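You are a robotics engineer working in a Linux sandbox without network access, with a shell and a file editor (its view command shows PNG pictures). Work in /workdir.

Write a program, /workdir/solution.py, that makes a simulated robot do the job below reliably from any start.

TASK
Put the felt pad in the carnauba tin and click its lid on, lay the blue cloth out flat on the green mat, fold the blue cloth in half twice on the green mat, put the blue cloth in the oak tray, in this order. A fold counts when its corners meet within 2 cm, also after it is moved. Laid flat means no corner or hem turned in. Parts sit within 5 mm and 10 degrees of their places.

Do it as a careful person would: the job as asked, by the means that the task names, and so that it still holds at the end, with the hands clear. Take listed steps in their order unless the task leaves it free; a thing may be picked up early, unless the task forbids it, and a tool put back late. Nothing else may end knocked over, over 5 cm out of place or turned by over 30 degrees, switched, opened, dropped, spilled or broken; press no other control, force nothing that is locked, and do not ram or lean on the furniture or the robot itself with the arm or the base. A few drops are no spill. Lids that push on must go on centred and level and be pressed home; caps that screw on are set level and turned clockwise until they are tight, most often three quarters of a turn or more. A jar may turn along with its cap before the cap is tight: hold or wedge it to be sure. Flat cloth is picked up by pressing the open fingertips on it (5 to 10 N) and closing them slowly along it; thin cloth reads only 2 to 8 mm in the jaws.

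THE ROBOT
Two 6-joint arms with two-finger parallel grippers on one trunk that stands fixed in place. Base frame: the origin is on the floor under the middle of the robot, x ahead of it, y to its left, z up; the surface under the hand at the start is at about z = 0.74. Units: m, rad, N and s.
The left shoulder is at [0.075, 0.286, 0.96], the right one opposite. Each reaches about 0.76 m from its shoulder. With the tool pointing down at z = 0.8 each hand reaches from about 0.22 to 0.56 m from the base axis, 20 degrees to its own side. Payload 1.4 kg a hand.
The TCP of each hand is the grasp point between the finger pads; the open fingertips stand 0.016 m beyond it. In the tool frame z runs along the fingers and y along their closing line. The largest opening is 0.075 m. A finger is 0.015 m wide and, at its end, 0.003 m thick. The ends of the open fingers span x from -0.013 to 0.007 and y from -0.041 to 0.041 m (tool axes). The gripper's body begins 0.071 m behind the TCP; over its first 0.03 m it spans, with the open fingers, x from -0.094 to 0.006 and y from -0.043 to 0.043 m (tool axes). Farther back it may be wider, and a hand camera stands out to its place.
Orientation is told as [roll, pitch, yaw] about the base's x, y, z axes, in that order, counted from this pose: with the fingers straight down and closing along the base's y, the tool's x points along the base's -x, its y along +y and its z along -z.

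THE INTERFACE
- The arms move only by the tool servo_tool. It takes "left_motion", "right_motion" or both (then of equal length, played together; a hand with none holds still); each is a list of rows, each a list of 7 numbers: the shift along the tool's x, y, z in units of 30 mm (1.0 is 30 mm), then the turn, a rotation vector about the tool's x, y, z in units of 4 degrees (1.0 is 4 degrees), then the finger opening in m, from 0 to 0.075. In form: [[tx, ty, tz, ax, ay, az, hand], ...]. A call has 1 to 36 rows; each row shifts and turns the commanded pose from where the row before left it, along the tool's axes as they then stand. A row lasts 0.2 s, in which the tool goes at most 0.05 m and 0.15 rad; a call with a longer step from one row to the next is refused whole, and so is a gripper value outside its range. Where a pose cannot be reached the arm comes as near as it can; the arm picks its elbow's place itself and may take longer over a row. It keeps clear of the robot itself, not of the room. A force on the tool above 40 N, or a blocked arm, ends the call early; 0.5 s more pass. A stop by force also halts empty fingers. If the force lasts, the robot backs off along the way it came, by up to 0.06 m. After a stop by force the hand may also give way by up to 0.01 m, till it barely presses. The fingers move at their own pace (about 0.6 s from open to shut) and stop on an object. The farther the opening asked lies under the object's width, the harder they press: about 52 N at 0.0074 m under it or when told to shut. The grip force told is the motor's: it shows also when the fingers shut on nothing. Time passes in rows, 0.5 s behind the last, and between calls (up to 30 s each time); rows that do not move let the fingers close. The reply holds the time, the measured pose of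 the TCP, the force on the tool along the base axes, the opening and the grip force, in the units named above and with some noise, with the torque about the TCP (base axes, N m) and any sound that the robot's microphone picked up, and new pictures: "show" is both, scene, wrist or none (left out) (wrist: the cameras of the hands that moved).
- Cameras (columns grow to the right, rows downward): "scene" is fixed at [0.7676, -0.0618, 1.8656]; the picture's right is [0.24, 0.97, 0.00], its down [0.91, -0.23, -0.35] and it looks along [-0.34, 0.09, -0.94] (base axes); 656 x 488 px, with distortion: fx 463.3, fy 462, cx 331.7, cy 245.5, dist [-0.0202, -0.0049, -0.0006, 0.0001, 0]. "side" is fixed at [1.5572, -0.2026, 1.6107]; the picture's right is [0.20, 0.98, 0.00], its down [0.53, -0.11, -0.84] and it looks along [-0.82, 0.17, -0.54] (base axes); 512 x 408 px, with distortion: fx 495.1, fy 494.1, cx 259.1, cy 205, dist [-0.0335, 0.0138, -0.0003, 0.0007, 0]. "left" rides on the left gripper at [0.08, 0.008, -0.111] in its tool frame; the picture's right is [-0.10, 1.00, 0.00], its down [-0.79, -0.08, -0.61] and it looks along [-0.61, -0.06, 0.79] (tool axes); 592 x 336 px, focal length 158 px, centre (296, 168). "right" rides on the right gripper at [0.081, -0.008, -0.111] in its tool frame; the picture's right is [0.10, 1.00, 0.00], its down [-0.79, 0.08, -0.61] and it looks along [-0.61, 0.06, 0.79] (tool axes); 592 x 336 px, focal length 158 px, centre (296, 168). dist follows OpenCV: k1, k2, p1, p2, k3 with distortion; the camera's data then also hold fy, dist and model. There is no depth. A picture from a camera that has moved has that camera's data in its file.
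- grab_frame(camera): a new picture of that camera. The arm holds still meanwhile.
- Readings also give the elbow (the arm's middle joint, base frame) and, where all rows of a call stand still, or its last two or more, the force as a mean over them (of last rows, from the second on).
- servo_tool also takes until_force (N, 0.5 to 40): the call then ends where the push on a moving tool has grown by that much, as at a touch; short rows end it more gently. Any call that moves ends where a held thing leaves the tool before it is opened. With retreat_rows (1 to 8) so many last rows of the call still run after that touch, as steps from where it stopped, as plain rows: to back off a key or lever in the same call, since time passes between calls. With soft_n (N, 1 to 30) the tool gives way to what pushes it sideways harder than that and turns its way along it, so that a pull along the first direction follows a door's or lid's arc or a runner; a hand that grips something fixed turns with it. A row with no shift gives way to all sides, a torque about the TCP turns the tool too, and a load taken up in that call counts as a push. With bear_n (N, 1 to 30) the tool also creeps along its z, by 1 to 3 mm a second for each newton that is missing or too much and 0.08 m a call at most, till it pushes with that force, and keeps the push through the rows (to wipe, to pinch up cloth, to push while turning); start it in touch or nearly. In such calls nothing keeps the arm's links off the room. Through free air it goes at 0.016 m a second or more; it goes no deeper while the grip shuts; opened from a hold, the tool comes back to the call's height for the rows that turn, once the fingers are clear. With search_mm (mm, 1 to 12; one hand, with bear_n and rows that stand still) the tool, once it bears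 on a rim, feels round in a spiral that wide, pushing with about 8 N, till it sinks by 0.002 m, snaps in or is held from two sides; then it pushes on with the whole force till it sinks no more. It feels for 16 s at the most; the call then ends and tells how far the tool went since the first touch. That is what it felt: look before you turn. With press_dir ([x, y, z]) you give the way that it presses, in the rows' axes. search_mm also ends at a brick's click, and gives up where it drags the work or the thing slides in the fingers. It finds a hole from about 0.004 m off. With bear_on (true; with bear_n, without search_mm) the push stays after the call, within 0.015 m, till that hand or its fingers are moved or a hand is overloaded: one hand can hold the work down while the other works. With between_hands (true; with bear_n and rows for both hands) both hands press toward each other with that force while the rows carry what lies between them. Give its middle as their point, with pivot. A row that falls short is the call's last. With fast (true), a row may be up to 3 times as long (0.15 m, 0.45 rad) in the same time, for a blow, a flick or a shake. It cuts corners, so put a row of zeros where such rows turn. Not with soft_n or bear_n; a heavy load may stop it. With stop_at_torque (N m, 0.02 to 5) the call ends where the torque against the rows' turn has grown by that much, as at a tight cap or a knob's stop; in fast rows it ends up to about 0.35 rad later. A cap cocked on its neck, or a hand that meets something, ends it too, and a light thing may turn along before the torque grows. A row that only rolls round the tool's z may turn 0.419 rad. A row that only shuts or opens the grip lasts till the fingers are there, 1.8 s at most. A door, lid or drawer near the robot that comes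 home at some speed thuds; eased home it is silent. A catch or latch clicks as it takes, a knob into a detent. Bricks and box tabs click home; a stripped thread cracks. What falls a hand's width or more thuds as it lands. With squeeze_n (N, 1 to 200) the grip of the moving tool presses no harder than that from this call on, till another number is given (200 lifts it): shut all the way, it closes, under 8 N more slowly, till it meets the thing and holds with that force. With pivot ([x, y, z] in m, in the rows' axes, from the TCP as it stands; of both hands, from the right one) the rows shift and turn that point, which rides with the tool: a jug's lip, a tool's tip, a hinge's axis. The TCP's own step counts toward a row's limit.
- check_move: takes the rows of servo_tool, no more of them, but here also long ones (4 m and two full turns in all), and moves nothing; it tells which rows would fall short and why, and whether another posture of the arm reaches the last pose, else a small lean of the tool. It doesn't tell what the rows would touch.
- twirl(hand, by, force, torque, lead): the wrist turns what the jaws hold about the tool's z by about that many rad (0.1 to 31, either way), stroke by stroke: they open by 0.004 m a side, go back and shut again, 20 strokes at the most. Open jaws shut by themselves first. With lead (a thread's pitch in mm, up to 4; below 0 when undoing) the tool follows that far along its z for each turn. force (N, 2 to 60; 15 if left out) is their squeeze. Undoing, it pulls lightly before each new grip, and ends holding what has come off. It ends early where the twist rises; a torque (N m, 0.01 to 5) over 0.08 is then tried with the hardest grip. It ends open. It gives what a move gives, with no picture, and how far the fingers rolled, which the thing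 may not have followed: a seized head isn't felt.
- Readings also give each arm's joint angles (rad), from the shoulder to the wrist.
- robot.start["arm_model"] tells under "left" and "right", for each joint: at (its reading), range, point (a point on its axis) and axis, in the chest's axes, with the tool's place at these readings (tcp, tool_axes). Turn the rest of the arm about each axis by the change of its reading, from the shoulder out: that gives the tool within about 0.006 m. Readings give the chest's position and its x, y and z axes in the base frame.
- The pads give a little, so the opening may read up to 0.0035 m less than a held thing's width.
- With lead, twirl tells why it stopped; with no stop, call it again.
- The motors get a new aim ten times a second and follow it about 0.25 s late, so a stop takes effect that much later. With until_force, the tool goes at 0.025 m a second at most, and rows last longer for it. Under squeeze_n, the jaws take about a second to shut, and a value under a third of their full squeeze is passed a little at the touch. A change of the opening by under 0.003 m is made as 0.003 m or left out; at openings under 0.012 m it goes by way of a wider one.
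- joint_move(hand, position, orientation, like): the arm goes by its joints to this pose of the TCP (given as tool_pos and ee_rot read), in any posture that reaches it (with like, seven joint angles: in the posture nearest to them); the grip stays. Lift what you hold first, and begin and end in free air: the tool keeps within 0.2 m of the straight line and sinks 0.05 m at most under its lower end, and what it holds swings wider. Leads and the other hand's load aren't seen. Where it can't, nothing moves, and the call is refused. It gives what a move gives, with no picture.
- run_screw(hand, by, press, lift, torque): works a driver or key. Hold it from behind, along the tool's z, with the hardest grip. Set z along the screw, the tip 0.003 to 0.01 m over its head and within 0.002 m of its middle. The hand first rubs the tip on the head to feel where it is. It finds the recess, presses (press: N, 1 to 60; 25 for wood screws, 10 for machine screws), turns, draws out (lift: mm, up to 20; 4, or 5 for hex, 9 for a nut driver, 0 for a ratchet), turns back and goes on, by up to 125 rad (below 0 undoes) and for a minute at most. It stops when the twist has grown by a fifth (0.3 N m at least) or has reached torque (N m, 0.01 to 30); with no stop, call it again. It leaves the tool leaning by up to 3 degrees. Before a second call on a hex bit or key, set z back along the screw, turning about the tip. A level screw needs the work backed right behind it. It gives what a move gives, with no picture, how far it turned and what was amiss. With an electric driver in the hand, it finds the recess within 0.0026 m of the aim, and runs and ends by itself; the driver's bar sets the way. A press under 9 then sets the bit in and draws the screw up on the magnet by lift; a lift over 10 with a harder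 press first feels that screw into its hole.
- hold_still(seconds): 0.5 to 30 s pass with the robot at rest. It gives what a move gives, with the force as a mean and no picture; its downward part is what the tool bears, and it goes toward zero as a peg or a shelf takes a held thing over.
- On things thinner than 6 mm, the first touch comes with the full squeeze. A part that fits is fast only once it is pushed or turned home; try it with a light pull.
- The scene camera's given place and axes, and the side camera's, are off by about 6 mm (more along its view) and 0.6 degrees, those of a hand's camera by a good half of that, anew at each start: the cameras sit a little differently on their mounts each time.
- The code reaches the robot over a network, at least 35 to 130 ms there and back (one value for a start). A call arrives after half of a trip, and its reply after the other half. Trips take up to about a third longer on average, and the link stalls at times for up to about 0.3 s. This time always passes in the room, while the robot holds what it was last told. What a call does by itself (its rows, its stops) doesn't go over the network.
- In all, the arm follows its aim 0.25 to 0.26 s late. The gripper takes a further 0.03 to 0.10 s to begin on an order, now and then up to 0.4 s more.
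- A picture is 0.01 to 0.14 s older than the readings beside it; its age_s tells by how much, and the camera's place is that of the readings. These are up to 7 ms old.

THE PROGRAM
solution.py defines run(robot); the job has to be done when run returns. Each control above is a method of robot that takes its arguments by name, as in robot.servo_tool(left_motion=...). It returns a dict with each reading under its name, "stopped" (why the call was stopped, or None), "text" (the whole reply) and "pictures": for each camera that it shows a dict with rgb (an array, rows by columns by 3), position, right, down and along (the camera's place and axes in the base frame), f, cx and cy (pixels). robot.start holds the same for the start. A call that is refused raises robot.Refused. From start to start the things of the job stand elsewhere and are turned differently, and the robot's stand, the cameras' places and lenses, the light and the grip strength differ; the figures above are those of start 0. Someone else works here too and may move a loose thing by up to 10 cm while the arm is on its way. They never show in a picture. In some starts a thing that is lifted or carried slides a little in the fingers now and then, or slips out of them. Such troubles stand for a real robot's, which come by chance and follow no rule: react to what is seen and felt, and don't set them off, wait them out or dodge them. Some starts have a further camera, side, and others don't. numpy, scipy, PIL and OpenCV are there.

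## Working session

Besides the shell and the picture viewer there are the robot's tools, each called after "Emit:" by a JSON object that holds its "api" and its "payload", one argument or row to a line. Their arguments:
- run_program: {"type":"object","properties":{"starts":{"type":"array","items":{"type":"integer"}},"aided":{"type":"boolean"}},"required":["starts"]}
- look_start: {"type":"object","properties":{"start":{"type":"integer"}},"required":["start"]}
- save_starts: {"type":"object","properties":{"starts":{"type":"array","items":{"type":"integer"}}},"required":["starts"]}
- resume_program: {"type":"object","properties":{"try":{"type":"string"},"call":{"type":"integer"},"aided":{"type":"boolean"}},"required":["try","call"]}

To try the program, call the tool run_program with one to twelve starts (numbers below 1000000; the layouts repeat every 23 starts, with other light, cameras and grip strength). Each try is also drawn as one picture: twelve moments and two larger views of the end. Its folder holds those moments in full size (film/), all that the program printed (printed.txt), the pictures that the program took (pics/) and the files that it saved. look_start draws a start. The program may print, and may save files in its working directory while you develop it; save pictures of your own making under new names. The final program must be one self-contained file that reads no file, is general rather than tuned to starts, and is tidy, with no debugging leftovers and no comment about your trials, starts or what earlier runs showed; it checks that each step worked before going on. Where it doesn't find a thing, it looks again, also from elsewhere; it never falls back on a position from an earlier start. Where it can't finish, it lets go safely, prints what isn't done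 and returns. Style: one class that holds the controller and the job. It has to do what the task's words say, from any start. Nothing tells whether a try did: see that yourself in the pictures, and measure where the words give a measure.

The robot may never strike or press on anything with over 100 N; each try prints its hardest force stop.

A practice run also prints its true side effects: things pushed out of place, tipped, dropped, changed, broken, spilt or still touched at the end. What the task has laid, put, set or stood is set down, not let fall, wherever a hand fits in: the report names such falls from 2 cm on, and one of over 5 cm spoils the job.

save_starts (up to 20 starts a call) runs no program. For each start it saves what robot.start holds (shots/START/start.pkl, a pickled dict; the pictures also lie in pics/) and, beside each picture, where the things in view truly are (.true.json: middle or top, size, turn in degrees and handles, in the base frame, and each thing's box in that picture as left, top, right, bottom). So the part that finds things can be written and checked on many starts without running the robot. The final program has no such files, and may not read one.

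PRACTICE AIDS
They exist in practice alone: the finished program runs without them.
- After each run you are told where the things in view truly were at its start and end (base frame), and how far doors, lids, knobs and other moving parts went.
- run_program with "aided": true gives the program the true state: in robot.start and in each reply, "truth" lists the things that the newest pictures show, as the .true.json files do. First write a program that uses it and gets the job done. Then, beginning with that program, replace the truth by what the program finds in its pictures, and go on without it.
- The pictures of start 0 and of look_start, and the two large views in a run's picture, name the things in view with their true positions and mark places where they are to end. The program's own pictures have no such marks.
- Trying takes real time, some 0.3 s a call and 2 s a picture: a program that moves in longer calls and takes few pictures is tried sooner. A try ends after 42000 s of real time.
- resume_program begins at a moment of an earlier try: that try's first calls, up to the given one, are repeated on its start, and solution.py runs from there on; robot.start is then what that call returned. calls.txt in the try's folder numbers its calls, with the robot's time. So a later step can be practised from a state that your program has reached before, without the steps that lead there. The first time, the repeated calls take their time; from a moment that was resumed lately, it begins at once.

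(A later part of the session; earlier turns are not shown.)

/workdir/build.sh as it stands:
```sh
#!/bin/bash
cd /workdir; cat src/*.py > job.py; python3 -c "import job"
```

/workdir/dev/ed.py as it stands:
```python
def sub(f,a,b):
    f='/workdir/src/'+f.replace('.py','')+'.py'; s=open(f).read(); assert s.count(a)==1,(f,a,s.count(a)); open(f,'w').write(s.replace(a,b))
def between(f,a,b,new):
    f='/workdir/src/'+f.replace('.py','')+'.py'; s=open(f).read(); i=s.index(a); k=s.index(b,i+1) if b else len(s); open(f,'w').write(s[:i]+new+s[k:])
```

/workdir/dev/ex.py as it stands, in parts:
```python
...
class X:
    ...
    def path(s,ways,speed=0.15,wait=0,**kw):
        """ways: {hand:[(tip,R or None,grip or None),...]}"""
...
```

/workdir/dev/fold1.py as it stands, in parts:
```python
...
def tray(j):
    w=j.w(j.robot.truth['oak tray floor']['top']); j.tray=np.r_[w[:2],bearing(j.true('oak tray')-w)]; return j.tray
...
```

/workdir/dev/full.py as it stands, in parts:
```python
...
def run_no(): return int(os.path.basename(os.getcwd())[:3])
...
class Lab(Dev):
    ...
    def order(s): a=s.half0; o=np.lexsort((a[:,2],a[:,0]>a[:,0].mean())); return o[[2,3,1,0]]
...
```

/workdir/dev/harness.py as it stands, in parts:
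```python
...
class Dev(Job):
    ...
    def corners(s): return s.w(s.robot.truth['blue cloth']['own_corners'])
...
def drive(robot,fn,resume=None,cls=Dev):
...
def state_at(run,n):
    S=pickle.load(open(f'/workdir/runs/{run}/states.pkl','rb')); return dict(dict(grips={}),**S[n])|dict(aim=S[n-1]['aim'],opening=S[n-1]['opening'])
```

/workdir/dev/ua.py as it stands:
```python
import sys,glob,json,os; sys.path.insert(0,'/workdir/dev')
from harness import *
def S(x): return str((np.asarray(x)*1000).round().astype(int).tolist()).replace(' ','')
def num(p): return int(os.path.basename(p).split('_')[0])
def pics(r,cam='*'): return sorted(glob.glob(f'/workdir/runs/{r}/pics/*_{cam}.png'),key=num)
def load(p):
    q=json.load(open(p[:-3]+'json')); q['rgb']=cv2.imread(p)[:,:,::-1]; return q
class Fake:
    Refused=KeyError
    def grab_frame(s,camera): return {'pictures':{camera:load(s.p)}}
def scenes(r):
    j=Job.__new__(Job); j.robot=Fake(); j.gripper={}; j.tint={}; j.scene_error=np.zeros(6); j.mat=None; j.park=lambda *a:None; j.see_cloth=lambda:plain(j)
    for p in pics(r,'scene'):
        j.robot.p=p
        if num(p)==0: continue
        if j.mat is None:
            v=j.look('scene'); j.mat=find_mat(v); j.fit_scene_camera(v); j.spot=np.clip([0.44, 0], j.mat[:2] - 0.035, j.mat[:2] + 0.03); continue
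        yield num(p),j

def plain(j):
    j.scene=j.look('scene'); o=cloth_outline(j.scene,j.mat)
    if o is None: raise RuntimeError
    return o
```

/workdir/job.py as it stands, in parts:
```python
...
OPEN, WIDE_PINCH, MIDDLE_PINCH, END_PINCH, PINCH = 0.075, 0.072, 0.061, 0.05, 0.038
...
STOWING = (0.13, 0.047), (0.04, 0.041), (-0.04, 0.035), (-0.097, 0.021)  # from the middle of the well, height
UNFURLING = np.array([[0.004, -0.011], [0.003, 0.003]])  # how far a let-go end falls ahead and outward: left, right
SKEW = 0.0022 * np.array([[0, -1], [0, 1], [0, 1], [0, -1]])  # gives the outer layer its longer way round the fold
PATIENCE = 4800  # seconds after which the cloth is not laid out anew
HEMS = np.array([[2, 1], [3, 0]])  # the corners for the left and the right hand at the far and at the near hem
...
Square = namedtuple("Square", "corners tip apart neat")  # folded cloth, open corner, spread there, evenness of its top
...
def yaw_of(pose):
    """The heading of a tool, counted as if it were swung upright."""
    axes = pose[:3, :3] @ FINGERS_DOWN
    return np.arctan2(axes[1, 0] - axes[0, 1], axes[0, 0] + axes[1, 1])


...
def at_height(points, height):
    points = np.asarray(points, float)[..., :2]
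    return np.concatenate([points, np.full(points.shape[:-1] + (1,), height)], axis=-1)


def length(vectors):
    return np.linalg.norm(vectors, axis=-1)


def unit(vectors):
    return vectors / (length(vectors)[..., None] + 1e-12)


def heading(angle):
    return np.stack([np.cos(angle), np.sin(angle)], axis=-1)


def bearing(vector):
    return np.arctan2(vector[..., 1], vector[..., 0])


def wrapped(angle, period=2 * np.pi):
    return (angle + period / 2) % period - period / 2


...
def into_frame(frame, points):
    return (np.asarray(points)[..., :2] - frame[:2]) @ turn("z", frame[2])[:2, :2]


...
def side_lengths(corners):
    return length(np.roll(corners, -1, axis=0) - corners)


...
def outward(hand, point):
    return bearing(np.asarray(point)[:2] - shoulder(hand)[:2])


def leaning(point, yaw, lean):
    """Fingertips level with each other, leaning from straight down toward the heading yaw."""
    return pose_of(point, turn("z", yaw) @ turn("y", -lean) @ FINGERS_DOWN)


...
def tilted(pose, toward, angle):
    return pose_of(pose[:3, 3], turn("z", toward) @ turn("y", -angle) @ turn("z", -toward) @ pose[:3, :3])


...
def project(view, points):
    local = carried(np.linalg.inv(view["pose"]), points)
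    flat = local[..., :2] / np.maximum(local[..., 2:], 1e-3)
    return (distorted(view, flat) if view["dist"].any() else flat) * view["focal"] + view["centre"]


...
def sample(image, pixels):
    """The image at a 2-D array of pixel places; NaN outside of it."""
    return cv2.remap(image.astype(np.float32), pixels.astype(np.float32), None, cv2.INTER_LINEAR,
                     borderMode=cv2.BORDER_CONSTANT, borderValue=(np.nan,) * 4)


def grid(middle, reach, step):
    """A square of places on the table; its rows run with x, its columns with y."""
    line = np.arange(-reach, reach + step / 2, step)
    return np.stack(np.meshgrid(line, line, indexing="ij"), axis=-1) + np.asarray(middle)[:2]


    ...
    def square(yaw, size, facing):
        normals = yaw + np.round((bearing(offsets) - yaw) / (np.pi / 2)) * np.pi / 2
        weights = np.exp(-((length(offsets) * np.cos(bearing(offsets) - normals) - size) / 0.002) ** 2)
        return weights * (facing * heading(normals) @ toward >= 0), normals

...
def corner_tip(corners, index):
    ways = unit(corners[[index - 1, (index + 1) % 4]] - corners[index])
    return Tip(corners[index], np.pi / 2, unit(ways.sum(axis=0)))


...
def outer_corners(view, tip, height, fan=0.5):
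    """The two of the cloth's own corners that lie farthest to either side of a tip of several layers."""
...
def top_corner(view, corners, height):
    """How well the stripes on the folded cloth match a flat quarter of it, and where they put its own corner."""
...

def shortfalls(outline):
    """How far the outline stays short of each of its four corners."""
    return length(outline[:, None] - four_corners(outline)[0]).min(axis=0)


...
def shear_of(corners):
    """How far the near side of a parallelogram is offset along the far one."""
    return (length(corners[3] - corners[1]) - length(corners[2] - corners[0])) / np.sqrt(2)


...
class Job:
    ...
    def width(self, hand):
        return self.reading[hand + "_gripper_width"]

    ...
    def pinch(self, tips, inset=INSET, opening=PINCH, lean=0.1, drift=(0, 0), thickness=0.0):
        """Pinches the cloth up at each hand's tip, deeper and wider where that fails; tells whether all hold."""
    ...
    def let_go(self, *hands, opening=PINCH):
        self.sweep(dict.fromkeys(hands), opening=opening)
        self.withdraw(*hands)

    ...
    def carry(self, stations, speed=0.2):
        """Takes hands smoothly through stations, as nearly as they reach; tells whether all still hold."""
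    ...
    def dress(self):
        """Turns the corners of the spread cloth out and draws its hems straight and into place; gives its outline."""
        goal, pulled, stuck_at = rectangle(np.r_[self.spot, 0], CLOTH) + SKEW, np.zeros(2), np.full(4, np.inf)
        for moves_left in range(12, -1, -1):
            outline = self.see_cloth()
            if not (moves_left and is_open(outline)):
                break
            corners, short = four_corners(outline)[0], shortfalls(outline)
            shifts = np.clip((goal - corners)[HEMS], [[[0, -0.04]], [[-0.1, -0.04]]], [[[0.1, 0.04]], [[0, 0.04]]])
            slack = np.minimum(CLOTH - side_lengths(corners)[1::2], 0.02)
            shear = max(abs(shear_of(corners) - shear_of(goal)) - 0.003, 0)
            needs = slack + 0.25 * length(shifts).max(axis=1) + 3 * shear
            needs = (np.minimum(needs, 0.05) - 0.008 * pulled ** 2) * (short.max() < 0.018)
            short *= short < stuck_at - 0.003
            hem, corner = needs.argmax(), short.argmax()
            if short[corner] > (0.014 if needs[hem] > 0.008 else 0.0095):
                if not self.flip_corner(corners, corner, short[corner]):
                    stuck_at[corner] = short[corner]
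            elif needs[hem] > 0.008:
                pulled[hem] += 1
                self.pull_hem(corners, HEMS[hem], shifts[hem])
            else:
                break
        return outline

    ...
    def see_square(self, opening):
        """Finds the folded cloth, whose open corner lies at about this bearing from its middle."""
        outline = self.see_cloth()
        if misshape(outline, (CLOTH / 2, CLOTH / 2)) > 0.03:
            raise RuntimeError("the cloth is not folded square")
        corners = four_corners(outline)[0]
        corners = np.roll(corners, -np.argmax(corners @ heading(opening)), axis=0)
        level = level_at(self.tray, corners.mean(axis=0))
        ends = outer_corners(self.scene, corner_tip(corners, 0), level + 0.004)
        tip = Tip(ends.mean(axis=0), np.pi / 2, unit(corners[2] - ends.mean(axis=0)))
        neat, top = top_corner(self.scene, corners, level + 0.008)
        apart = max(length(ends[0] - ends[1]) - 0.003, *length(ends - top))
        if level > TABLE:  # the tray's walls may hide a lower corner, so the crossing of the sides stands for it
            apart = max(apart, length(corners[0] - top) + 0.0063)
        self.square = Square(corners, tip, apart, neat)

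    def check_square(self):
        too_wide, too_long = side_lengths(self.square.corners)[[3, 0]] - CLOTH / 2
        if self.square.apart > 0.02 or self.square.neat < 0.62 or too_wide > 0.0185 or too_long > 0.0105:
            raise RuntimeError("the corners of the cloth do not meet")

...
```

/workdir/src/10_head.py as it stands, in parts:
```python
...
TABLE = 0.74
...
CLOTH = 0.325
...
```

```bash
cd /workdir; cat > dev/v6.py <<'EOF'
import sys; sys.path.insert(0,'/workdir/dev')
from ua import *
import pickle
K=pickle.load(open('/workdir/dev/K.pkl','rb'))
def shade(v,c,sg,w,m=.013,far=.042):
    ways=unit(c[[1,3]]-c[0]); mid=(m+far)/2
    pl=c[0]+grid([mid,mid],(far-m)/2,.001)@ways
    light=ndimage.gaussian_filter(sample(v['rgb'][...,2],project(v,at_height(pl,TABLE+.003))),sg); light/=np.median(light)
    return (np.minimum(ndimage.grey_closing(light,w),1)-light).max()
for sg in (1,1.5,2):
    for w in (11,15,21):
        ok=[k for k in K if k['a']<=.02 and k['b']<=.0165]
        print(sg,w,'good',sorted(round(100*shade(k['v'],k['c'],sg,w)) for k in ok if k['d']<=.0205)[-8:],'bad',[round(100*shade(k['v'],k['c'],sg,w)) for k in ok if k['d']>.0205])
R=pickle.load(open('/workdir/dev/R.pkl','rb')); D=pickle.load(open('/workdir/dev/D.pkl','rb')); A=[]
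for i,(r,d) in enumerate(zip(R,D)):
    if not d['tray'] or d['dup']: continue
    Ms=[q for q,e in zip(R,D) if q['run']==r['run'] and not e['tray'] and 0<r['n']-q['n']<60]
    if not Ms: continue
    o=np.argsort(np.array(Ms[0]['t'])[:,2]); o=[o[0],*( [(o[0]+k)%4 for k in (1,2,3)] if np.array(Ms[0]['t'])[(o[0]+1)%4,2]<np.array(Ms[0]['t'])[(o[0]+3)%4,2] else [(o[0]-k)%4 for k in (1,2,3)])]
    def rel(q): t=np.array(q['t'])[o,:2]; return into_frame(np.r_[t[0],bearing(q['c'][0]-q['c'][2])-np.pi/4],t[2:]).ravel()
    if abs(rel(r)).max()<.045: A.append((np.degrees(bearing(r['c'][0]-r['c'][2])).round(),r['name'],rel(Ms[0]),rel(Ms[-1])-rel(Ms[0]),rel(r)-rel(Ms[-1])))
for a in sorted(A,key=lambda a:a[0]): print(a[0],a[1],*map(S,a[2:]))
for k in (2,3,4): print(S(np.mean([a[k] for a in A],0)),S(np.std([a[k] for a in A],0)))
EOF
python3 dev/v6.py
```

```text
1 11 good [6, 7, 7, 7, 8, 8, 10, 27] bad [7, 9, 18, 14, 18, 4, 12]
1 15 good [7, 8, 8, 8, 9, 10, 11, 32] bad [8, 10, 22, 16, 21, 5, 15]
1 21 good [8, 8, 9, 9, 12, 12, 13, 32] bad [10, 15, 23, 20, 21, 7, 15]
1.5 11 good [5, 6, 6, 7, 7, 7, 8, 25] bad [6, 6, 15, 12, 17, 2, 10]
1.5 15 good [7, 7, 7, 8, 9, 9, 10, 30] bad [7, 9, 19, 15, 20, 4, 14]
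1.5 21 good [7, 8, 8, 9, 11, 12, 12, 30] bad [9, 13, 20, 19, 20, 6, 14]
2 11 good [5, 5, 5, 5, 6, 6, 7, 22] bad [5, 5, 12, 10, 15, 2, 9]
2 15 good [6, 6, 6, 7, 8, 8, 9, 28] bad [6, 7, 17, 13, 19, 4, 12]
2 21 good [7, 7, 7, 8, 9, 11, 11, 28] bad [8, 12, 18, 17, 19, 6, 12]
40.0 198/6T [-2,4,-13,5] [0,1,-1,0] [-2,-10,-9,-8]
41.0 189/6T [-98,-89,-6,15] [-5,2,0,0] [130,56,-4,-11]
41.0 204/236T [12,1,2,7] [-1,0,0,1] [-8,-10,-9,-15]
46.0 201/7T [14,8,9,12] [0,-1,1,-1] [-10,-9,-11,-9]
50.0 190/7T [2,1,5,-3] [-1,1,0,1] [-5,-7,-3,-7]
50.0 201/18T [3,-1,-4,0] [1,-1,1,-1] [-3,-6,1,-1]
52.0 185/0T [-4,-10,3,-6] [0,0,0,0] [10,-16,8,-11]
53.0 190/18T [12,-9,2,1] [0,0,0,-1] [-7,-8,-13,-10]
62.0 204/246T [10,7,9,5] [0,-1,-2,1] [-4,-22,-7,-19]
65.0 189/16T [14,-2,-1,0] [1,0,-1,1] [-10,-12,-6,-11]
66.0 196/2T [-13,4,-4,0] [0,0,0,0] [6,6,-6,2]
68.0 189/2T [0,0,-148,-68] [-1,0,1,-3] [1,-8,130,67]
78.0 201/22T [7,-6,1,-1] [1,0,0,-1] [-5,-6,-9,-8]
78.0 204/240T [13,-10,9,-6] [1,1,-1,1] [3,-1,2,1]
82.0 196/9T [10,-6,9,-5] [1,0,0,0] [-7,-4,-7,-5]
85.0 196/10T [22,-10,-6,-9] [0,-1,-1,0] [5,-4,10,-2]
85.0 201/9T [8,3,0,8] [0,0,0,-1] [-4,-5,-3,-7]
89.0 216/231T [13,-2,-1,7] [-1,0,-2,0] [-5,-1,-1,-6]
90.0 198/1T [-1,6,-12,12] [0,0,1,-1] [-3,-17,-16,-18]
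93.0 189/1T [10,-9,-2,-2] [0,1,0,0] [-4,-3,-8,-6]
96.0 185/1T [36,-18,55,-24] [-4,-3,-3,-2] [-20,6,-28,-4]
102.0 189/12T [13,0,-1,0] [-1,1,-2,1] [-1,-6,-2,-5]
106.0 201/5T [3,-7,2,-2] [-1,0,-1,1] [-4,-2,-4,-2]
109.0 185/5T [6,-4,-3,11] [0,-1,-1,-1] [-3,-10,-5,-11]
109.0 201/21T [9,-4,4,-5] [1,0,-1,1] [-6,-3,-7,-2]
109.0 204/241T [-3,-8,-2,-8] [-1,0,-1,-1] [-4,-8,-3,-7]
110.0 189/15T [4,-2,-3,7] [-2,0,-1,0] [0,-3,-2,-6]
110.0 204/235T [1,2,-4,7] [0,1,1,2] [-4,-3,-4,-4]
111.0 190/13T [24,9,-31,-9] [0,1,0,0] [-3,-5,17,11]
111.0 198/11T [11,30,-16,20] [-1,-1,1,-1] [-5,-35,-8,-41]
112.0 190/11T [-28,25,-4,-15] [-1,-1,0,2] [8,1,-3,6]
112.0 196/17T [14,-4,4,-6] [-1,0,0,-1] [-6,-10,-10,-9]
114.0 190/5T [-19,4,-22,11] [0,1,0,0] [-3,15,-1,-1]
114.0 201/17T [13,-2,5,-2] [0,0,-1,-1] [-4,-11,-6,-9]
115.0 189/21T [-2,2,-1,-1] [0,0,-1,0] [-2,-6,-6,-2]
116.0 185/13T [9,-13,-9,7] [-1,0,0,0] [-8,-3,-11,0]
117.0 198/13T [1,4,-14,6] [1,1,-1,0] [-1,-8,-8,-9]
119.0 185/20T [-39,2,-41,-25] [-1,0,2,2] [45,2,75,-6]
121.0 199/14T [1,-15,20,-15] [-1,1,0,0] [4,12,3,8]
127.0 190/20T [12,-7,9,-4] [-1,0,-3,0] [-5,-7,-7,-5]
127.0 204/244T [1,9,3,4] [-1,1,-2,0] [-3,-7,0,-2]
128.0 198/8T [-2,2,-13,7] [0,1,1,0] [0,-9,-6,-11]
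130.0 201/20T [17,-6,9,-10] [1,0,3,3] [0,-1,2,0]
[3,-3,-5,-2] [20,16,26,14]
[0,0,0,0] [1,1,1,1]
[1,-4,0,-5] [22,12,24,14]
```

```bash
cd /workdir; cat > dev/v7.py <<'EOF'
import numpy as np
g=np.random.default_rng(0); N=100000; n=lambda m,s:np.array(m)+np.array(s)*g.standard_normal((N,2)); ln=lambda x:np.linalg.norm(x,axis=-1)
for sh in ([-3,0],[0,-3],[0,0],[0,3],[3,0],[3,3],[0,6],[5,5]):
    d1=n([-.5,1.7],[4.4,5]); L=g.multivariate_normal([7,-1.5],[[64,-30],[-30,90]],N)+sh; top=L-n([9,-3],[7,5.5]); s=n([-4,-6.5],[3,4])
    M=np.stack([0*d1,d1,L,top],1); T=np.stack([0*d1,d1,L+s,top+s+n([-2,0],[4,2.5])],1); D=lambda P:ln(P[:,None]-P[:,:,None]).max((1,2))
    def a(P):
        e=[P[np.arange(N),(P@[np.cos(q),np.sin(q)]).argmax(1)] for q in (.285,1.285)]; tp=P[:,3]+n([-2,-2],[3,3]); return np.max([ln(e[0]-e[1]),ln(e[0]-tp),ln(e[1]-tp)],0)
    bk=M[:,3]+n([0,0],[3,3])-M.max(1); okm=(a(M)<20)&(L[:,1]+4+6*g.standard_normal(N)<18.5)&(abs(L[:,0]-2)/2-3+3.5*g.standard_normal(N)<10.5)
    ok=okm&(a(T)<20)&(ln(T[:,3]+n([0,0],[3,3])-T.max(1))<13.7); good=(D(M)<20)&(D(T)<20)
    print(sh,'back',bk.mean(0).round(1),'good %.2f okm %.2f ok %.2f precision %.3f (tray only %.3f)'%(good.mean(),okm.mean(),ok.mean(),good[ok].mean(),(D(T)<20)[ok].mean()))
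EOF
python3 dev/v7.py
cat > dev/v8.py <<'EOF'
import sys; sys.path.insert(0,'/workdir/dev')
from ua import *
import pickle
def shade(v,c,sg=1.5,w=15,m=.013,far=.042):
    ways=unit(c[[1,3]]-c[0]); mid=(m+far)/2
    pl=c[0]+grid([mid,mid],(far-m)/2,.001)@ways
    light=ndimage.gaussian_filter(sample(v['rgb'][...,2],project(v,at_height(pl,TABLE+.003))),sg); light/=np.median(light)
    return (np.minimum(ndimage.grey_closing(light,w),1)-light).max()
R=pickle.load(open('/workdir/dev/R.pkl','rb')); D=pickle.load(open('/workdir/dev/D.pkl','rb')); O=[]
for r,d in zip(R,D):
    if d['tray'] or d['dup']: continue
    v={k:(x.astype(np.float32) if k in('rgb','blue') else x) for k,x in r['v'].items()}; c,t,lv=r['c'],np.array(r['t']),r['lv']
    e=outer_corners(v,corner_tip(c,0),lv+.004); neat,tp=top_corner(v,c,lv+.008); a=max(length(e[0]-e[1])-.003,*length(e-tp)); s=side_lengths(c)[[3,0]]-CLOTH/2
    if a<=.02 and neat>.62 and s[0]<.0185 and s[1]<.0105: O.append((round(1000*length(t[:,None,:2]-t[:,:2]).max()),round(100*shade(v,c)),round(1000*a),S(s)))
print('d:shade,a,s',*['%d:%d,%d%s'%o for o in sorted(O)])
EOF
python3 dev/v8.py
```

```text
[-3, 0] back [-11.5  -5.6] good 0.34 okm 0.56 ok 0.18 precision 0.830 (tray only 0.914)
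[0, -3] back [-10.6  -7.3] good 0.32 okm 0.55 ok 0.18 precision 0.802 (tray only 0.893)
[0, 0] back [-10.5  -5.6] good 0.36 okm 0.58 ok 0.21 precision 0.790 (tray only 0.895)
[0, 3] back [-10.5  -4.2] good 0.38 okm 0.58 ok 0.23 precision 0.759 (tray only 0.887)
[3, 0] back [-10.   -5.6] good 0.35 okm 0.57 ok 0.22 precision 0.727 (tray only 0.866)
[3, 3] back [-10.   -4.2] good 0.36 okm 0.58 ok 0.24 precision 0.688 (tray only 0.851)
[0, 6] back [-10.5  -3.1] good 0.38 okm 0.57 ok 0.24 precision 0.713 (tray only 0.874)
[5, 5] back [-9.8 -3.4] good 0.33 okm 0.56 ok 0.26 precision 0.610 (tray only 0.814)
d:shade,a,s 6:2,9[-10,4] 8:4,10[-9,-7] 9:2,10[-12,-4] 9:3,5[-3,-1] 9:3,9[-3,-2] 11:2,11[-1,1] 11:3,13[2,1] 11:3,15[-4,1] 11:4,15[-3,3] 11:6,18[-5,5] 12:3,16[4,1] 12:4,11[4,1] 13:2,12[-3,-1] 13:4,8[4,-4] 14:2,14[0,3] 14:3,10[-3,-3] 14:6,8[2,-3] 14:11,12[-3,3] 14:14,9[-6,-7] 15:4,5[-3,-11] 15:4,12[4,-1] 15:4,20[-2,4] 15:6,17[-14,7] 16:4,12[-5,3] 17:2,18[9,1] 17:3,18[7,0] 17:4,11[-5,0] 17:4,11[10,-2] 17:4,14[-2,0] 18:7,8[-6,6] 19:11,18[-5,2] 20:11,13[1,-2] 21:4,16[-2,-1] 21:6,5[12,-3] 27:10,17[-2,5] 31:4,14[7,-2] 32:14,7[1,-4] 36:7,20[-1,10]
```

```bash
cd /workdir; ls runs/204_start236 runs/201_start7; tail -22 runs/204_start236/log.txt | cut -c1-220; ls -t dev/*.sh dev/mk* dev/aid* dev/res* 2>/dev/null | head; for r in 204_start236 201_start7 204_start246 204_start235 201_start22 204_start241 201_start21; do tail -1 runs/$r/calls.txt | cut -c1-80; done
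```

```text
runs/201_start7:
calls.txt
film
film.png
job_used.py
log.txt
pics
printed.txt
solution.py
states.pkl
v
views.pkl

runs/204_start236:
calls.txt
film
film.png
job_used.py
log.txt
pics
printed.txt
solution.py
states.pkl
v
views.pkl
#427 t719+1.5 sweep r[ 0.528 -0.179  0.741] F[-1 -1  7] w4.1 g1 
#428 t720+1.4 sweep r[ 0.529 -0.179  0.741] F[-2 -2  7] w3.1 g13 
#429 t721+0.8 sweep r[ 0.531 -0.179  0.743] F[-2 -1 -1] w3.1 g13 
#430 t722+1.0 sweep r[ 0.541 -0.174  0.761] F[ 3  1 -1] w3.1 g12 
OFF w3.1/12
#431 t729+6.4 sweep r[ 0.304 -0.395  0.761] F[ 0  1 -1] w3.1 g13 
#432 t730+0.9 sweep r[ 0.303 -0.394  0.761] F[ 0 -1  0] w29.9 g0 
#433 t731+1.2 sweep r[ 0.293 -0.402  0.807] F[ 1  0 -1] w29.9 g0 
#434 t735+4.4 park r[ 0.181 -0.55   0.982] F[-2  0  0] w74.8 g0 
OFF #435 saw 11 n89 s[3,-1] =10/14 [[0,-2,5],[3,-9,6],[-8,-7,10]]
OFF DONE t735
#437 t739+4.1 slide_tray r[ 0.301 -0.437  0.791] F[ 0 -1  1] w27.9 g0 
#438 t740+0.9 settle r[ 0.299 -0.434  0.787] F[-1  0  0] w27.9 g0 
#439 t741+1.0 slide_tray r[ 0.301 -0.436  0.766] F[0 0 1] w27.9 g0 
#440 t742+0.9 slide_tray r[ 0.302 -0.435  0.766] F[0 0 3] w7.8 g49 
#441 t744+1.8 slide_tray r[ 0.316 -0.419  0.766] F[-4 -3  2] w7.8 g50 
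#442 t745+1.0 slide_tray r[ 0.328 -0.411  0.766] F[-6 -4  5] w7.8 g50 
#443 t746+0.8 slide_tray r[ 0.326 -0.412  0.767] F[ 1  0 -1] w7.8 g50 
#444 t747+1.0 sweep r[ 0.327 -0.413  0.766] F[0 0 0] w23.8 g0 
#445 t748+1.2 sweep r[ 0.326 -0.412  0.814] F[ 0 -1 -1] w23.8 g0 
#446 t751+3.1 park r[ 0.18  -0.55   0.979] F[0 0 0] w75.1 g0 
RESULT None
dev/o.sh
dev/show.sh
447 751.1 s grab_frame
309 540.4 s grab_frame
544 1002.3 s grab_frame
370 608.4 s grab_frame
300 491.9 s grab_frame
509 911.2 s grab_frame
349 598.0 s grab_frame
```

```bash
cd /workdir; cat runs/216_start231/solution.py | cut -c1-260; ls *.sh dev/*.sh dev/*dev* dev/*sol* 2>/dev/null; for r in 201_start7 201_start22; do tail -32 runs/$r/log.txt | head -24 | cut -c1-120; done
```

```text
import sys; sys.path.insert(0,'/workdir/dev')
from full import *
class X(Lab): cap=620
def exp(j):
    c=j.flatten(); j.fold_twice(c); j.stow_cloth()
def run(robot): drive(robot,exp,resume=('204_start231',142),cls=X)
build.sh
dev/o.sh
dev/show.sh
#279 t484+6.2 steer r[ 0.566 -0.007  0.783] F[2 1 1] w74.9 g0 
#280 t485+1.4 steer r[ 0.563 -0.01   0.75 ] F[-2 -2  5] w74.9 g0 
#281 t492+7.3 steer r[ 0.612 -0.215  0.75 ] F[1 4 7] w74.9 g0 
#282 t493+1.0 steer r[ 0.607 -0.214  0.782] F[0 1 0] w74.9 g0 
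#283 t498+4.6 park r[ 0.18  -0.551  0.979] F[0 1 0] w74.9 g0 
OFF li 16
#285 t503+4.8 hover r[ 0.545 -0.283  0.799] F[0 0 1] w37.8 g0 
#286 t504+0.9 sweep r[ 0.543 -0.282  0.767] F[-2  0 -1] w37.8 g0 
#287 t505+1.0 settle r[ 0.544 -0.283  0.761] F[-1  0  1] w37.8 g0 
#288 t506+1.4 sweep r[ 0.54  -0.284  0.743] F[1 1 8] w37.8 g0 
#289 t508+2.1 sweep r[ 0.542 -0.282  0.744] F[-4 -2  6] w8.2 g0 
#290 t509+1.3 sweep r[ 0.543 -0.282  0.744] F[-4  0  6] w3.9 g1 
#291 t511+1.5 sweep r[ 0.543 -0.281  0.744] F[-1 -1  8] w3.1 g15 
#292 t512+0.8 sweep r[ 0.551 -0.275  0.744] F[-2  0  1] w3.1 g14 
#293 t513+1.0 sweep r[ 0.553 -0.275  0.76 ] F[-2  0  0] w3.1 g14 
OFF w3.1/14
#294 t519+6.7 sweep r[ 0.324 -0.518  0.762] F[0 2 0] w3.1 g15 
#295 t520+1.0 sweep r[ 0.323 -0.519  0.762] F[-1  0  0] w30.0 g0 
#296 t522+1.2 sweep r[ 0.313 -0.527  0.804] F[-1  1  0] w30.0 g0 
#297 t526+4.4 park r[ 0.179 -0.549  0.975] F[0 0 0] w74.9 g0 
OFF #298 saw 10 n90 s[0,6] =7/12 [[2,0,1],[4,-2,11],[-2,2,11]]
OFF DONE t526
#300 t530+4.1 slide_tray r[ 0.282 -0.461  0.789] F[0 1 0] w27.7 g0 
#301 t531+1.0 slide_tray r[ 0.283 -0.461  0.763] F[0 0 1] w27.7 g0 
#270 t442+5.1 park r[ 0.183 -0.551  0.983] F[ 0 -1  0] w74.9 g0  stops so far: 1, the hardest at 40 N
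OFF li 10
#272 t447+5.5 hover r[ 0.55  -0.176  0.8  ] F[0 0 1] w38.2 g0  stops so far: 1, the hardest at 40 N
#273 t448+0.8 sweep r[ 0.548 -0.177  0.766] F[0 1 1] w38.2 g0  stops so far: 1, the hardest at 40 N
#274 t449+1.0 settle r[ 0.548 -0.177  0.762] F[-1  0  0] w38.2 g0  stops so far: 1, the hardest at 40 N
#275 t450+1.4 sweep r[ 0.546 -0.178  0.741] F[-3  0  5] w37.8 g0  stops so far: 1, the hardest at 40 N
#276 t452+1.6 sweep r[ 0.551 -0.173  0.741] F[-2 -2  7] w7.9 g5  stops so far: 1, the hardest at 40 N
#277 t453+1.2 sweep r[ 0.552 -0.173  0.742] F[-2 -1  2] w6.8 g1 stopped in row 1 (right hand): the held thing left the t
#278 t454+1.3 aim_here l[0.184 0.548 0.982] F[0 0 0] w74.9 g0  stops so far: 1, the hardest at 40 N
#279 t456+1.4 aim_here r[ 0.553 -0.173  0.743] F[0 0 2] w5.0 g4  stops so far: 1, the hardest at 40 N
#280 t457+0.7 sweep r[ 0.552 -0.171  0.741] F[-1 -1  5] w5.0 g4  stops so far: 1, the hardest at 40 N
#281 t458+1.5 sweep r[ 0.552 -0.171  0.741] F[ 0 -1  8] w4.0 g19  stops so far: 1, the hardest at 40 N
#282 t459+0.8 sweep r[ 0.551 -0.167  0.744] F[-2 -1  1] w4.0 g19  stops so far: 1, the hardest at 40 N
#283 t460+1.0 sweep r[ 0.552 -0.166  0.761] F[0 0 0] w4.0 g19  stops so far: 1, the hardest at 40 N
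OFF w4.0/19
#284 t466+6.6 sweep r[ 0.466 -0.492  0.762] F[-1  1  0] w4.0 g19  stops so far: 1, the hardest at 40 N
#285 t468+1.0 sweep r[ 0.466 -0.492  0.762] F[0 1 1] w29.9 g0  stops so far: 1, the hardest at 40 N
#286 t469+1.2 sweep r[ 0.46  -0.498  0.805] F[0 0 0] w29.9 g0  stops so far: 1, the hardest at 40 N
#287 t474+5.0 park r[ 0.181 -0.55   0.977] F[0 0 1] w74.9 g0  stops so far: 1, the hardest at 40 N
OFF #288 saw 16 n82 s[-5,-1] =13/20 [[1,-3,4],[3,-12,5],[-7,-9,16]]
OFF DONE t473
#290 t479+5.3 slide_tray r[ 0.501 -0.272  0.791] F[0 0 0] w28.4 g0  stops so far: 1, the hardest at 40 N
#291 t480+0.9 settle r[ 0.498 -0.27   0.788] F[0 0 0] w28.4 g0  stops so far: 1, the hardest at 40 N
#292 t481+1.0 slide_tray r[ 0.501 -0.27   0.767] F[0 0 0] w28.4 g0  stops so far: 1, the hardest at 40 N
```

```bash
cd /workdir; cat dev/full.py | cut -c1-260; sed -n 1,61p dev/harness.py | cut -c1-220; grep -n "def tilted" -A6 job.py; grep -n "def leaning" -A5 job.py
```

```text
from harness import *
def run_no(): return int(os.path.basename(os.getcwd())[:3])
def S(x): return str((np.asarray(x)*1000).round().astype(int).tolist()).replace(' ','')
def inside(*names): return next((f.name for f in traceback.extract_stack() if f.name in names),None)
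def faults(v):
    t=v['truth']['blue cloth']
    if t.get('lies_open',0)<.7: return '%d%%'%(100*t.get('lies_open',0))
    o=cloth_outline(v,v['mat']); c,_=four_corners(o); T=to_world(v['mat'],v['truth'],t['own_corners']); s=''
    for i in (0,3,1,2):
        k=length(T[:,:2]-c[i]).argmin(); d=length(T[k,:2]-c[i])*1000
        s+=('.' if d<16 else '%d%s'%(d,'u' if T[k,2]<TABLE+.0035 else 'o'))+('/' if i==3 else '')
    return ('%d(%s)'%(1000*misshape(o,(CLOTH,CLOTH)),s)).replace('(../..)','')
class TimeUp(BaseException): pass
class Lab(Dev):
    cap=1e9
    def see_cloth(s):
        o=super().see_cloth(); s.before=s.corners(); did=s.__dict__.pop('did',None)
        if did in('f1','sw'): s.half(did,o)
        elif did: s.views[-1]['tag']=did; print('OFF',s.__dict__.pop('who','')+did+faults({**s.views[-1],**s.scene}))
        if s.robot.t>s.cap and inside('flatten'): raise Exception('cap')
        return o
    def plan_lay(s,o,sp,turn):
        p=super().plan_lay(o,sp,turn); s.did='U' if turn else 'a'; return p
    def hang_out(s,*a): s.did='H'; super().hang_out(*a)
    def pull_hem(s,c,h,*a):
        s.did='P'; n=s.robot.n; super().pull_hem(c,h,*a); s.who='FN'[h[0]-2]+'!'*(s.robot.n<n+3)
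    def halve(s,*a): super().halve(*a); s.did='f1'
    def pinch(s,tips,*a):
        T=s.before[:,:2]; s.nips=0; r=super().pinch(tips,*a)
        s.who=''.join((lambda d:str(d.argmin()) if d.min()<.038 else '~' if d.min()<.07 else 'x')(length(T-s.grips[h][:2,3])) for h in tips if s.grips.get(h) is not None)+'+'*(s.nips-1)+'!'*(not r)
        return r
    nips=0
    def nip(s,*a):
        s.nips+=1; r=super().nip(*a)
        if inside('halve'):
            t=s.corners(); t=t[np.argsort(-t[:,1])]; print('OFF mid'+'WAD'*(not r)+'!'*(not s.holding(*SIDE)),*[h[0]+S((t[2*i:2*i+2,:2].mean(0)-s.tip(h)[:2])@heading(line_between(s.grips)[1]-np.pi/2)) for i,h in enumerate(SIDE)])
        if inside('stow_cloth'): print('OFF w%.1f/%.0f'%(1000*s.width('right'),s.squeeze('right')))
        return r
    def set_down(s,*h,**k):
        if inside('flatten') and not s.holding(*h): s.who=s.__dict__.get('who','')+'?'
        super().set_down(*h,**k)
    def swivel(s,*a): s.did='Q'+''.join(map(str,a[2:])) if inside('flatten') else 'sw'; super().swivel(*a)
    def flip_corner(s,c,i,sh): s.did='C'; n=s.robot.n; r=super().flip_corner(c,i,sh); s.who='%d'%(sh*1000)+'!'*(s.robot.n<n+3)+'^'*int(r); return r
    def lay_out(s,t,way): s.did+='io'[int(way[-1][0][0]>way[0][0][0])]; super().lay_out(t,way)
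    def order(s): a=s.half0; o=np.lexsort((a[:,2],a[:,0]>a[:,0].mean())); return o[[2,3,1,0]]
    open_side='left'
    def fold_over(s,*a,**k):
        s.half0=s.before; t=s.half0[s.order()]; s.one=length(a[0][0]-a[0][3])>.24
        if not s.one: print('OFF s',S(t[[1,2]]-t[[0,3]]))
        super().fold_over(*a,**k)
        if s.one: s.did='f1'
    def tighten(s,hands,f):
        super().tighten(hands,f)
        if inside('scoop'):
            h=hands[0]; s.look(h,'ar'); s.views[-1]['label']='shut'; print('OFF',h[0]+'%.1f/%.0f'%(1000*s.width(h),s.squeeze(h)),*[S((c-s.tip(h))@s.pose(h)[:3,[2,0]]*[-1,1]) for c in s.corners()[s.order()] if length(c-s.tip(h))<.075])
    def settle(s,g,*a,**k):
        super().settle(g,*a,**k); who=traceback.extract_stack()[-2].name
        if who=='fold_over':
            for h in SIDE: s.look(h,'ar'); s.views[-1]['label']='lay'
            t=s.corners()[s.order()]; print('OFF e',S([e[:2]-t[length(t[:2,:2]-e[:2]).argmin(),:2] for e in s.seen[-2:][:1+s.one]]),'t%.1f'%np.arctan2(s.pose('left')[0,2],-s.pose('left')[2,2]))
        if who=='scoop': h=next(iter(g)); s.look(h,'ar'); s.views[-1]['label']='gap'; print('OFF h'+S(g[h][2,3]-.77))
    def sweep(s,*a,**k):
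        r=super().sweep(*a,**k)
        if k.get('opening')==.04 and traceback.extract_stack()[-2].name=='fold_over':
            s.look('left','ar'); s.views[-1]['label']='lay'; t=s.corners()[s.order()]; print('OFF o'+S(t[2:]-t[0]))
        return r
    def see_corner(s,*a): r=super().see_corner(*a); s.seen=s.__dict__.get('seen',[])[-1:]+[r]; return r
    def half(s,tag,o):
        s.views[-1]['tag']=tag; t=s.corners(); D=length(t[:,None]-t)
        pr=sorted([(a,b) if t[a,2]>t[b,2] else (b,a) for a in range(4) for b in range(a) if D[a,b]<.12],key=lambda p:-t[p[0],1])
        print('OFF',tag,'#%d'%s.robot.n,S([t[a]-t[b] for a,b in pr]) if tag=='f1' else '','m'+S(min(misshape(o,(CLOTH/2,CLOTH)),misshape(o,(CLOTH,CLOTH/2)))))
    def see_square(s,a):
        try: super().see_square(a)
        finally: s.views[-1]['tag']='f2'
        _,tip,d,neat=s.square; t=s.corners()[s.order()]; q=np.c_[into_frame(np.r_[t[0,:2],bearing(-tip.inward)-np.pi/4],t)[:,::SIDE[s.open_side]],t[:,2]-t[0,2]]
        if inside('line_up'): return print('OFF li',S(length(t[:,None,:2]-t[:,:2]).max()))
        print('OFF #%d'%s.robot.n,'saw',S(d),'n%.0f'%(100*neat),'s'+S(side_lengths(s.square.corners)[[3,0]]-CLOTH/2),'=%.0f/%.0f'%(length(t[:,None,:2]-t[:,:2]).max()*1000,length(t[:,None]-t).max()*1000),S(q[1:]))
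    def put_lid_on(s):
        super().put_lid_on(); print('OFF t%d'%s.robot.t,S(s.true('carnauba tin lid')-s.true('carnauba wax tin')))
    def fold_twice(s,c):
        print('OFF NL #%d t%d'%(s.robot.n,s.robot.t),'z'+S(s.corners()[:,2]-TABLE),s.robot.truth['blue cloth']['lies_open'],'sk'+S(shear_of(c)))
        try: return super().fold_twice(c)
        except RuntimeError as e: print('OFF',e); raise
    def stow_cloth(s):
        print('OFF STOW')
        try: super().stow_cloth(); print('OFF DONE t%d'%s.robot.t)
        except RuntimeError as e: print('OFF',e); raise
class Once(Lab):
    def check_square(s): pass
    def put_cloth_away(s): s.slide_tray(s.plan_bench()); s.fold_twice(s.flatten()); s.stow_cloth()
class Cloth(Once):
    def put_pad_in_tin(s): pass
    def put_lid_on(s): pass
    def tidy_up(s): pass
import sys, os, time, pickle, copy, traceback, shutil, re
sys.path[:0]=['/workdir','/workdir/dev']
import job
from job import *
np.set_printoptions(precision=3,suppress=True,linewidth=220)
Square.__new__.__defaults__=(None,)
class Spy:
    def __init__(s,robot): s.r=robot; s.start=robot.start; s.Refused=robot.Refused; s.n=0; s.truth={}; s.take(robot.start); s.job=None; s.states={}; s.t=robot.start.get('time_s',0)
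    def take(s,r):
        for t in r.get('truth') or []: s.truth[t['name']+(' floor' if t['name']=='oak tray' and 'top' in t else '')]=t
    def __getattr__(s,name):
        def f(**kw):
            if s.job: s.states[s.n]={k:(v if k=='gripper' else copy.deepcopy(v)) for k,v in s.job.__dict__.items() if k not in('robot','views','scene')}
            t=time.time(); r=getattr(s.r,name)(**kw); s.n+=1; s.take(r)
            if name in('servo_tool','joint_move'):
                j=s.job; j.note(r); who=[f.name for f in traceback.extract_stack()[:-1] if f.name not in('play','move','go','travel')][-1]
                extra=[l for l in r['text'].split('\n') if 'reach' in l or not re.match(r'(left|right)[_ ]|time_s|chest|stopped in',l)]
                print(f"#{s.n} t{r['time_s']:.0f}+{r['time_s']-s.t:.1f} {who}",*[f"{h[0]}{j.tip(h)} F{np.round(r[h+'_wrist_force']).astype(int)} w{r[h+'_gripper_width']*1000:.1f} g{r[h+'_grasp_force']:.0f}" for h in SIDE
                s.t=r['time_s']
            return r
        return f
class Dev(Job):
    def __init__(s,robot,state=None):
        spy=Spy(robot); s.views=[]
        if state is None: super().__init__(spy)
        else: s.__dict__.update(state); s.robot=spy
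        spy.job=s
    def look(s,camera,tag=None):
        v=super().look(camera); tag=tag or traceback.extract_stack()[-2].name
        name=f'v/{s.robot.n:03d}_{camera}_{tag}.png'; os.makedirs('v',exist_ok=True); cv2.imwrite(name,v['rgb'][:,:,::-1].astype(np.uint8))
        s.views.append(dict({k:x for k,x in v.items() if k not in('rgb','grey','colour','blue')},name=name,n=s.robot.n,camera=camera,tag=tag,tint=s.tint[camera],truth=copy.deepcopy(s.robot.truth),mat=s.mat,tray=s.tray,ha
        return v
    def snap(s,tag,*cams):
        for c in cams:
            try: s.look(c,tag)
            except s.robot.Refused: pass
        if 'blue cloth' in s.robot.truth: print('   ',tag,s.corners().round(3).tolist(),s.robot.truth['blue cloth'].get('lies_open'),s.robot.truth['blue cloth']['top_z'])
    def w(s,p): return to_world(s.mat,s.robot.truth,p)
    def corners(s): return s.w(s.robot.truth['blue cloth']['own_corners'])
    def true(s,name): return s.w(s.robot.truth[name]['centre'])
    def fit_arm(s,hand,views):
        t=time.process_time(); r=super().fit_arm(hand,views); print('fit',hand,'px',r,'cpu %.1f'%(time.process_time()-t),((s.errors[hand]-USUAL_ERRORS)/ERROR_SPREAD).round(1)); return r
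def to_world(mat,truth,p):
    p=np.array(p,float); m=truth['green mat']['top']; p[...,:2]=from_frame(mat,p[...,:2]-m[:2]); return p
def start_no(): return int(re.search(r'start(\d+)',os.getcwd()).group(1))
def drive(robot,fn,resume=None,cls=Dev):
    out=sys.stdout; sys.stdout=open('log.txt','w',buffering=1); shutil.copy('/workdir/job.py','job_used.py'); t=time.time()
    j=cls(robot,state_at(*resume) if resume else None); msg=None
    if resume: j.robot.n=resume[1]
    try: msg=fn(j)
    except Exception as e: traceback.print_exc(file=sys.stdout); msg='EXC '+repr(e)
    finally:
        j.robot.states[j.robot.n]={k:v for k,v in j.__dict__.items() if k not in('robot','views','scene')}
        pickle.dump(j.views,open('views.pkl','wb')); pickle.dump(j.robot.states,open('states.pkl','wb')); print('RESULT',msg); sys.stdout=out
    print(msg or '','real %.0f cpu %.0f'%(time.time()-t,time.process_time()))
def views(run,pick=lambda v:True):
    for v in pickle.load(open(f'/workdir/runs/{run}/views.pkl','rb')):
        if not pick(v): continue
        v['rgb']=cv2.imread(f'/workdir/runs/{run}/'+v['name'])[:,:,::-1].astype(np.float32); v['grey']=v['rgb'].mean(2)
        v['colour']=chroma(v['rgb'])-(v['tint'] if v['tint'] is not None else (-.15,-.22)); v['blue']=v['colour'][...,1]-v['colour'][...,0]
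        yield v
293:def tilted(pose, toward, angle):
294-    return pose_of(pose[:3, 3], turn("z", toward) @ turn("y", -angle) @ turn("z", -toward) @ pose[:3, :3])
295-
296-
297-def facing(hand, frame, offset, lean, tilt):
298-    """A pose ahead, inward and up from a frame, with the fingers leaning inward and tilted ahead."""
299-    point = at_height(from_frame(frame, [offset[0], -SIDE[hand] * offset[1]]), TABLE + offset[2])
284:def leaning(point, yaw, lean):
285-    """Fingertips level with each other, leaning from straight down toward the heading yaw."""
286-    return pose_of(point, turn("z", yaw) @ turn("y", -lean) @ FINGERS_DOWN)
287-
288-
289-def turned(pose, angle):
```

```bash
cd /workdir/dev; grep -n "^Square" ../job.py; cat > e.py <<'EOF'
from ed import *
sub('10_head',"SKEW = 0.0022 * np.array([[0, -1], [0, 1], [0, 1], [0, -1]])  # gives the outer layer its longer way round the fold\n",'')
sub('70_cloth',"CLOTH) + SKEW, np","CLOTH), np")
sub('70_cloth',"shear_of(corners) - shear_of(goal))","shear_of(corners))")
sub('42_cloth_vision','''def shortfalls(outline):''','''def curl_of(view, corners):
    """The depth of the darkest shadow line well inside the folded cloth's open corner, as a curled hem casts it."""
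    places = corners[0] + grid([0.0275, 0.0275], 0.0145, 0.001) @ unit(corners[[1, 3]] - corners[0])
    light = ndimage.gaussian_filter(sample(view["rgb"][..., 2], project(view, at_height(places, TABLE + 0.003))), 1.5)
    light = light / np.median(light)
    return (np.minimum(ndimage.grey_closing(light, 15), 1) - light).max()


def shortfalls(outline):''')
sub('70_cloth',"Square(corners, tip, apart, neat)","Square(corners, tip, apart, neat > 0.62 and curl_of(self.scene, corners) < 0.115)")
sub('70_cloth',"self.square.neat < 0.62","not self.square.neat")
EOF
python3 e.py; cd ..; ./build.sh; awk 'length>120' job.py
cat > dev/st.py <<'EOF'
from full import *
def rel(j,tag):
    j.robot.grab_frame(camera='scene'); t=j.corners()[j.order()]
    print(tag,S(into_frame(np.r_[t[0,:2],j.tray[2]+j.entry-np.pi/4],t)[1:]),'z'+S(t[3,2]-t[0,2]),file=sys.__stdout__ if False else OUT,end='; ')
OUT=sys.stdout
def stow(j,inset=.015,opening=PINCH,lean0=.3,drift=1,pitch=lambda far:0,way=None,speed=.08,stages=False,across=0,first=.05,after=None):
    j.see_square(j.tray[2]+j.entry); back=heading(j.tray[2]+j.entry)
    if stages: rel(j,'mat')
    tip=corner_tip(j.square.corners,2); out=outward('right',(tip.place+j.tray[:2])/2)
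    tip=tip._replace(yaw=out+wrapped(bearing(tip.inward)+across-out,np.pi)); lean=lean0*heading(tip.yaw)@tip.inward
    ok=j.pinch({'right':tip},inset,opening,lean,drift*tip.inward,.005); print(ok,'w%.1f'%(1000*j.width('right')),file=OUT,end=' ')
    if stages: rel(j,'pinch')
    yaw,to_go=yaw_of(j.grips['right']),(j.tip('right')[:2]-j.tray[:2])@back
    W=[(to_go-.015,first)]+[s for s in (way or STOWING) if s[0]<to_go]
    P=[{'right':tilted(leaning(at_height(j.tray[:2]+far*back,TABLE+h),yaw,lean),bearing(back),pitch(far))} for far,h in W]
    if stages:
        for p,w in zip(P,W): j.carry([p],speed); rel(j,S(w[0])); j.look('side','st')
    else: j.carry(P,speed)
    j.let_go('right',opening=.03)
    if after: rel(j,'in'); after(j,back,yaw)
    j.see_square(bearing(back)); rel(j,'end'); return 'apart '+S(j.square.apart)+' %s'%j.square.neat
EOF
cat > solution.py <<'EOF'
import sys; sys.path.insert(0,'/workdir/dev')
from st import *
class X(Lab):
    def look(s,c,tag=None):
        try: return super().look(c,tag or 'x')
        except s.robot.Refused: return None
def run(robot): drive(robot,lambda j:stow(j,stages=True),resume=('201_start7',283),cls=X)
EOF
python3 -c "
import sys; sys.path.insert(0,'dev')
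from st import *
print(state_at('201_start7',283).keys())"; grep -n "def __init__" -A18 job.py; ls runs/201_start7/pics | grep side
```

```text
71:Square = namedtuple("Square", "corners tip apart neat")  # folded cloth, open corner, spread there, evenness of its top
dict_keys(['grips', 'clicked', 'reading', 'read', 'aim', 'mount', 'opening', 'errors', 'scene_error', 'tint', 'gripper', 'mat', 'spot', 'tray', 'home', 'entry', 'tin', 'square', 'before', 'nips', 'half0', 'one', 'seen', 'who'])
731:    def __init__(self, robot):
732-        self.robot = robot
733-        self.clicked = self.creased = False
734-        self.note(robot.start)
735-        self.aim = dict(self.read)
736-        self.grips = {}
737-        self.mount = {}
738-        self.opening = {hand: OPEN for hand in SIDE}
739-        self.errors = {hand: USUAL_ERRORS.copy() for hand in SIDE}
740-        self.scene_error = np.zeros(6)
741-        self.tint = {}
742-        self.gripper = {}
743-        self.scene = self.mat = self.spot = self.tray = self.home = self.entry = self.tin = self.square = None
744-
745-    # ------------------------------------------------------------ moving
746-
747-    def note(self, reply):
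748-        self.reading, self.read = reply, {}
749-        self.clicked |= any(sound in str(reply.get("heard")) for sound in ("snap", "click"))
000_side.json
000_side.png
```

Emit:
{"api": "resume_program", "payload": {
  "try": "201_start7",
  "call": 283,
  "aided": true
}}

```text
start 7: the program ran to its end; ended at 536 s after 35 calls; force stops 0; side effects: none; picture: runs/221_start7/film.png
truly, at the start (base frame, m): felt pad middle [0.443, -0.473, 0.757], turned 91.0 degrees; carnauba tin lid middle [0.576, -0.406, 0.765], turned 1.0 degrees; blue cloth middle [0.496, 0.241, 0.758], its own corners [[0.444, 0.27, 0.741], [0.416, 0.173, 0.75], [0.589, 0.243, 0.743], [0.544, 0.37, 0.741]], 26% lying open; green mat top [0.47, -0.08, 0.74], turned -90.0 degrees; oak tray top [0.421, -0.454, 0.748], turned 91.0 degrees; oak tray middle [0.463, -0.453, 0.756], turned 91.0 degrees; carnauba wax tin middle [0.578, -0.501, 0.769], turned 91.0 degrees
truly, at the end (base frame, m): felt pad middle [0.551, -0.506, 0.777], turned 90.0 degrees; carnauba tin lid middle [0.551, -0.505, 0.787], turned -9.0 degrees; blue cloth middle [0.39, -0.47, 0.753], its own corners [[0.468, -0.395, 0.752], [0.466, -0.396, 0.75], [0.467, -0.392, 0.762], [0.472, -0.396, 0.762]], 26% lying open; green mat top [0.47, -0.08, 0.74], turned -90.0 degrees; oak tray top [0.392, -0.457, 0.748], turned 91.0 degrees; oak tray middle [0.434, -0.456, 0.756], turned 91.0 degrees; carnauba wax tin middle [0.551, -0.505, 0.769], turned 88.0 degrees
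mat [[5,3],[14,8],[9,11]] z10; True w2.7 pinch [[5,3],[13,7],[8,10]] z10; 225 [[5,3],[13,6],[8,9]] z11; 130 [[5,4],[12,4],[8,7]] z12; 40 [[4,2],[11,5],[6,8]] z4; -40 [[2,1],[1,-1],[-1,2]] z18; -97 [[2,2],[6,1],[1,5]] z12; end [[2,1],[6,0],[1,4]] z12; apart 15 True real 98 cpu 2
```

```bash
cd /workdir; cat > solution.py <<'EOF'
import sys; sys.path.insert(0,'/workdir/dev')
from st import *
V={222:dict(pitch=lambda far:-.6),223:dict(speed=.24),224:dict(first=.07,way=((.13,.075),(.04,.075),(-.04,.06),(-.09,.03),(-.097,.021))),225:dict(inset=.03,drift=0)}
def run(robot): drive(robot,lambda j:stow(j,**V[run_no()]),resume=('201_start7',283),cls=Lab)
EOF
```

```text
(no output)
```

Emit:
{"api": "resume_program", "payload": {
  "try": "201_start7",
  "call": 283,
  "aided": true
}}

```text
start 7: the program ran to its end; ended at 527 s after 16 calls; force stops 0; side effects: none; picture: runs/222_start7/film.png
truly, at the start (base frame, m): felt pad middle [0.443, -0.473, 0.757], turned 91.0 degrees; carnauba tin lid middle [0.576, -0.406, 0.765], turned 1.0 degrees; blue cloth middle [0.496, 0.241, 0.758], its own corners [[0.444, 0.27, 0.741], [0.416, 0.173, 0.75], [0.589, 0.243, 0.743], [0.544, 0.37, 0.741]], 26% lying open; green mat top [0.47, -0.08, 0.74], turned -90.0 degrees; oak tray top [0.421, -0.454, 0.748], turned 91.0 degrees; oak tray middle [0.463, -0.453, 0.756], turned 91.0 degrees; carnauba wax tin middle [0.578, -0.501, 0.769], turned 91.0 degrees
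truly, at the end (base frame, m): carnauba tin lid middle [0.551, -0.505, 0.787], turned -9.0 degrees; blue cloth middle [0.388, -0.468, 0.753], its own corners [[0.465, -0.394, 0.75], [0.461, -0.395, 0.749], [0.468, -0.389, 0.76], [0.472, -0.393, 0.76]], 26% lying open; green mat top [0.47, -0.08, 0.74], turned -90.0 degrees; oak tray top [0.392, -0.457, 0.748], turned 91.0 degrees; oak tray middle [0.434, -0.456, 0.756], turned 91.0 degrees; carnauba wax tin middle [0.551, -0.505, 0.769], turned 88.0 degrees
True w3.1 end [[4,1],[11,2],[7,6]] z11; apart 11 True real 65 cpu 1
```

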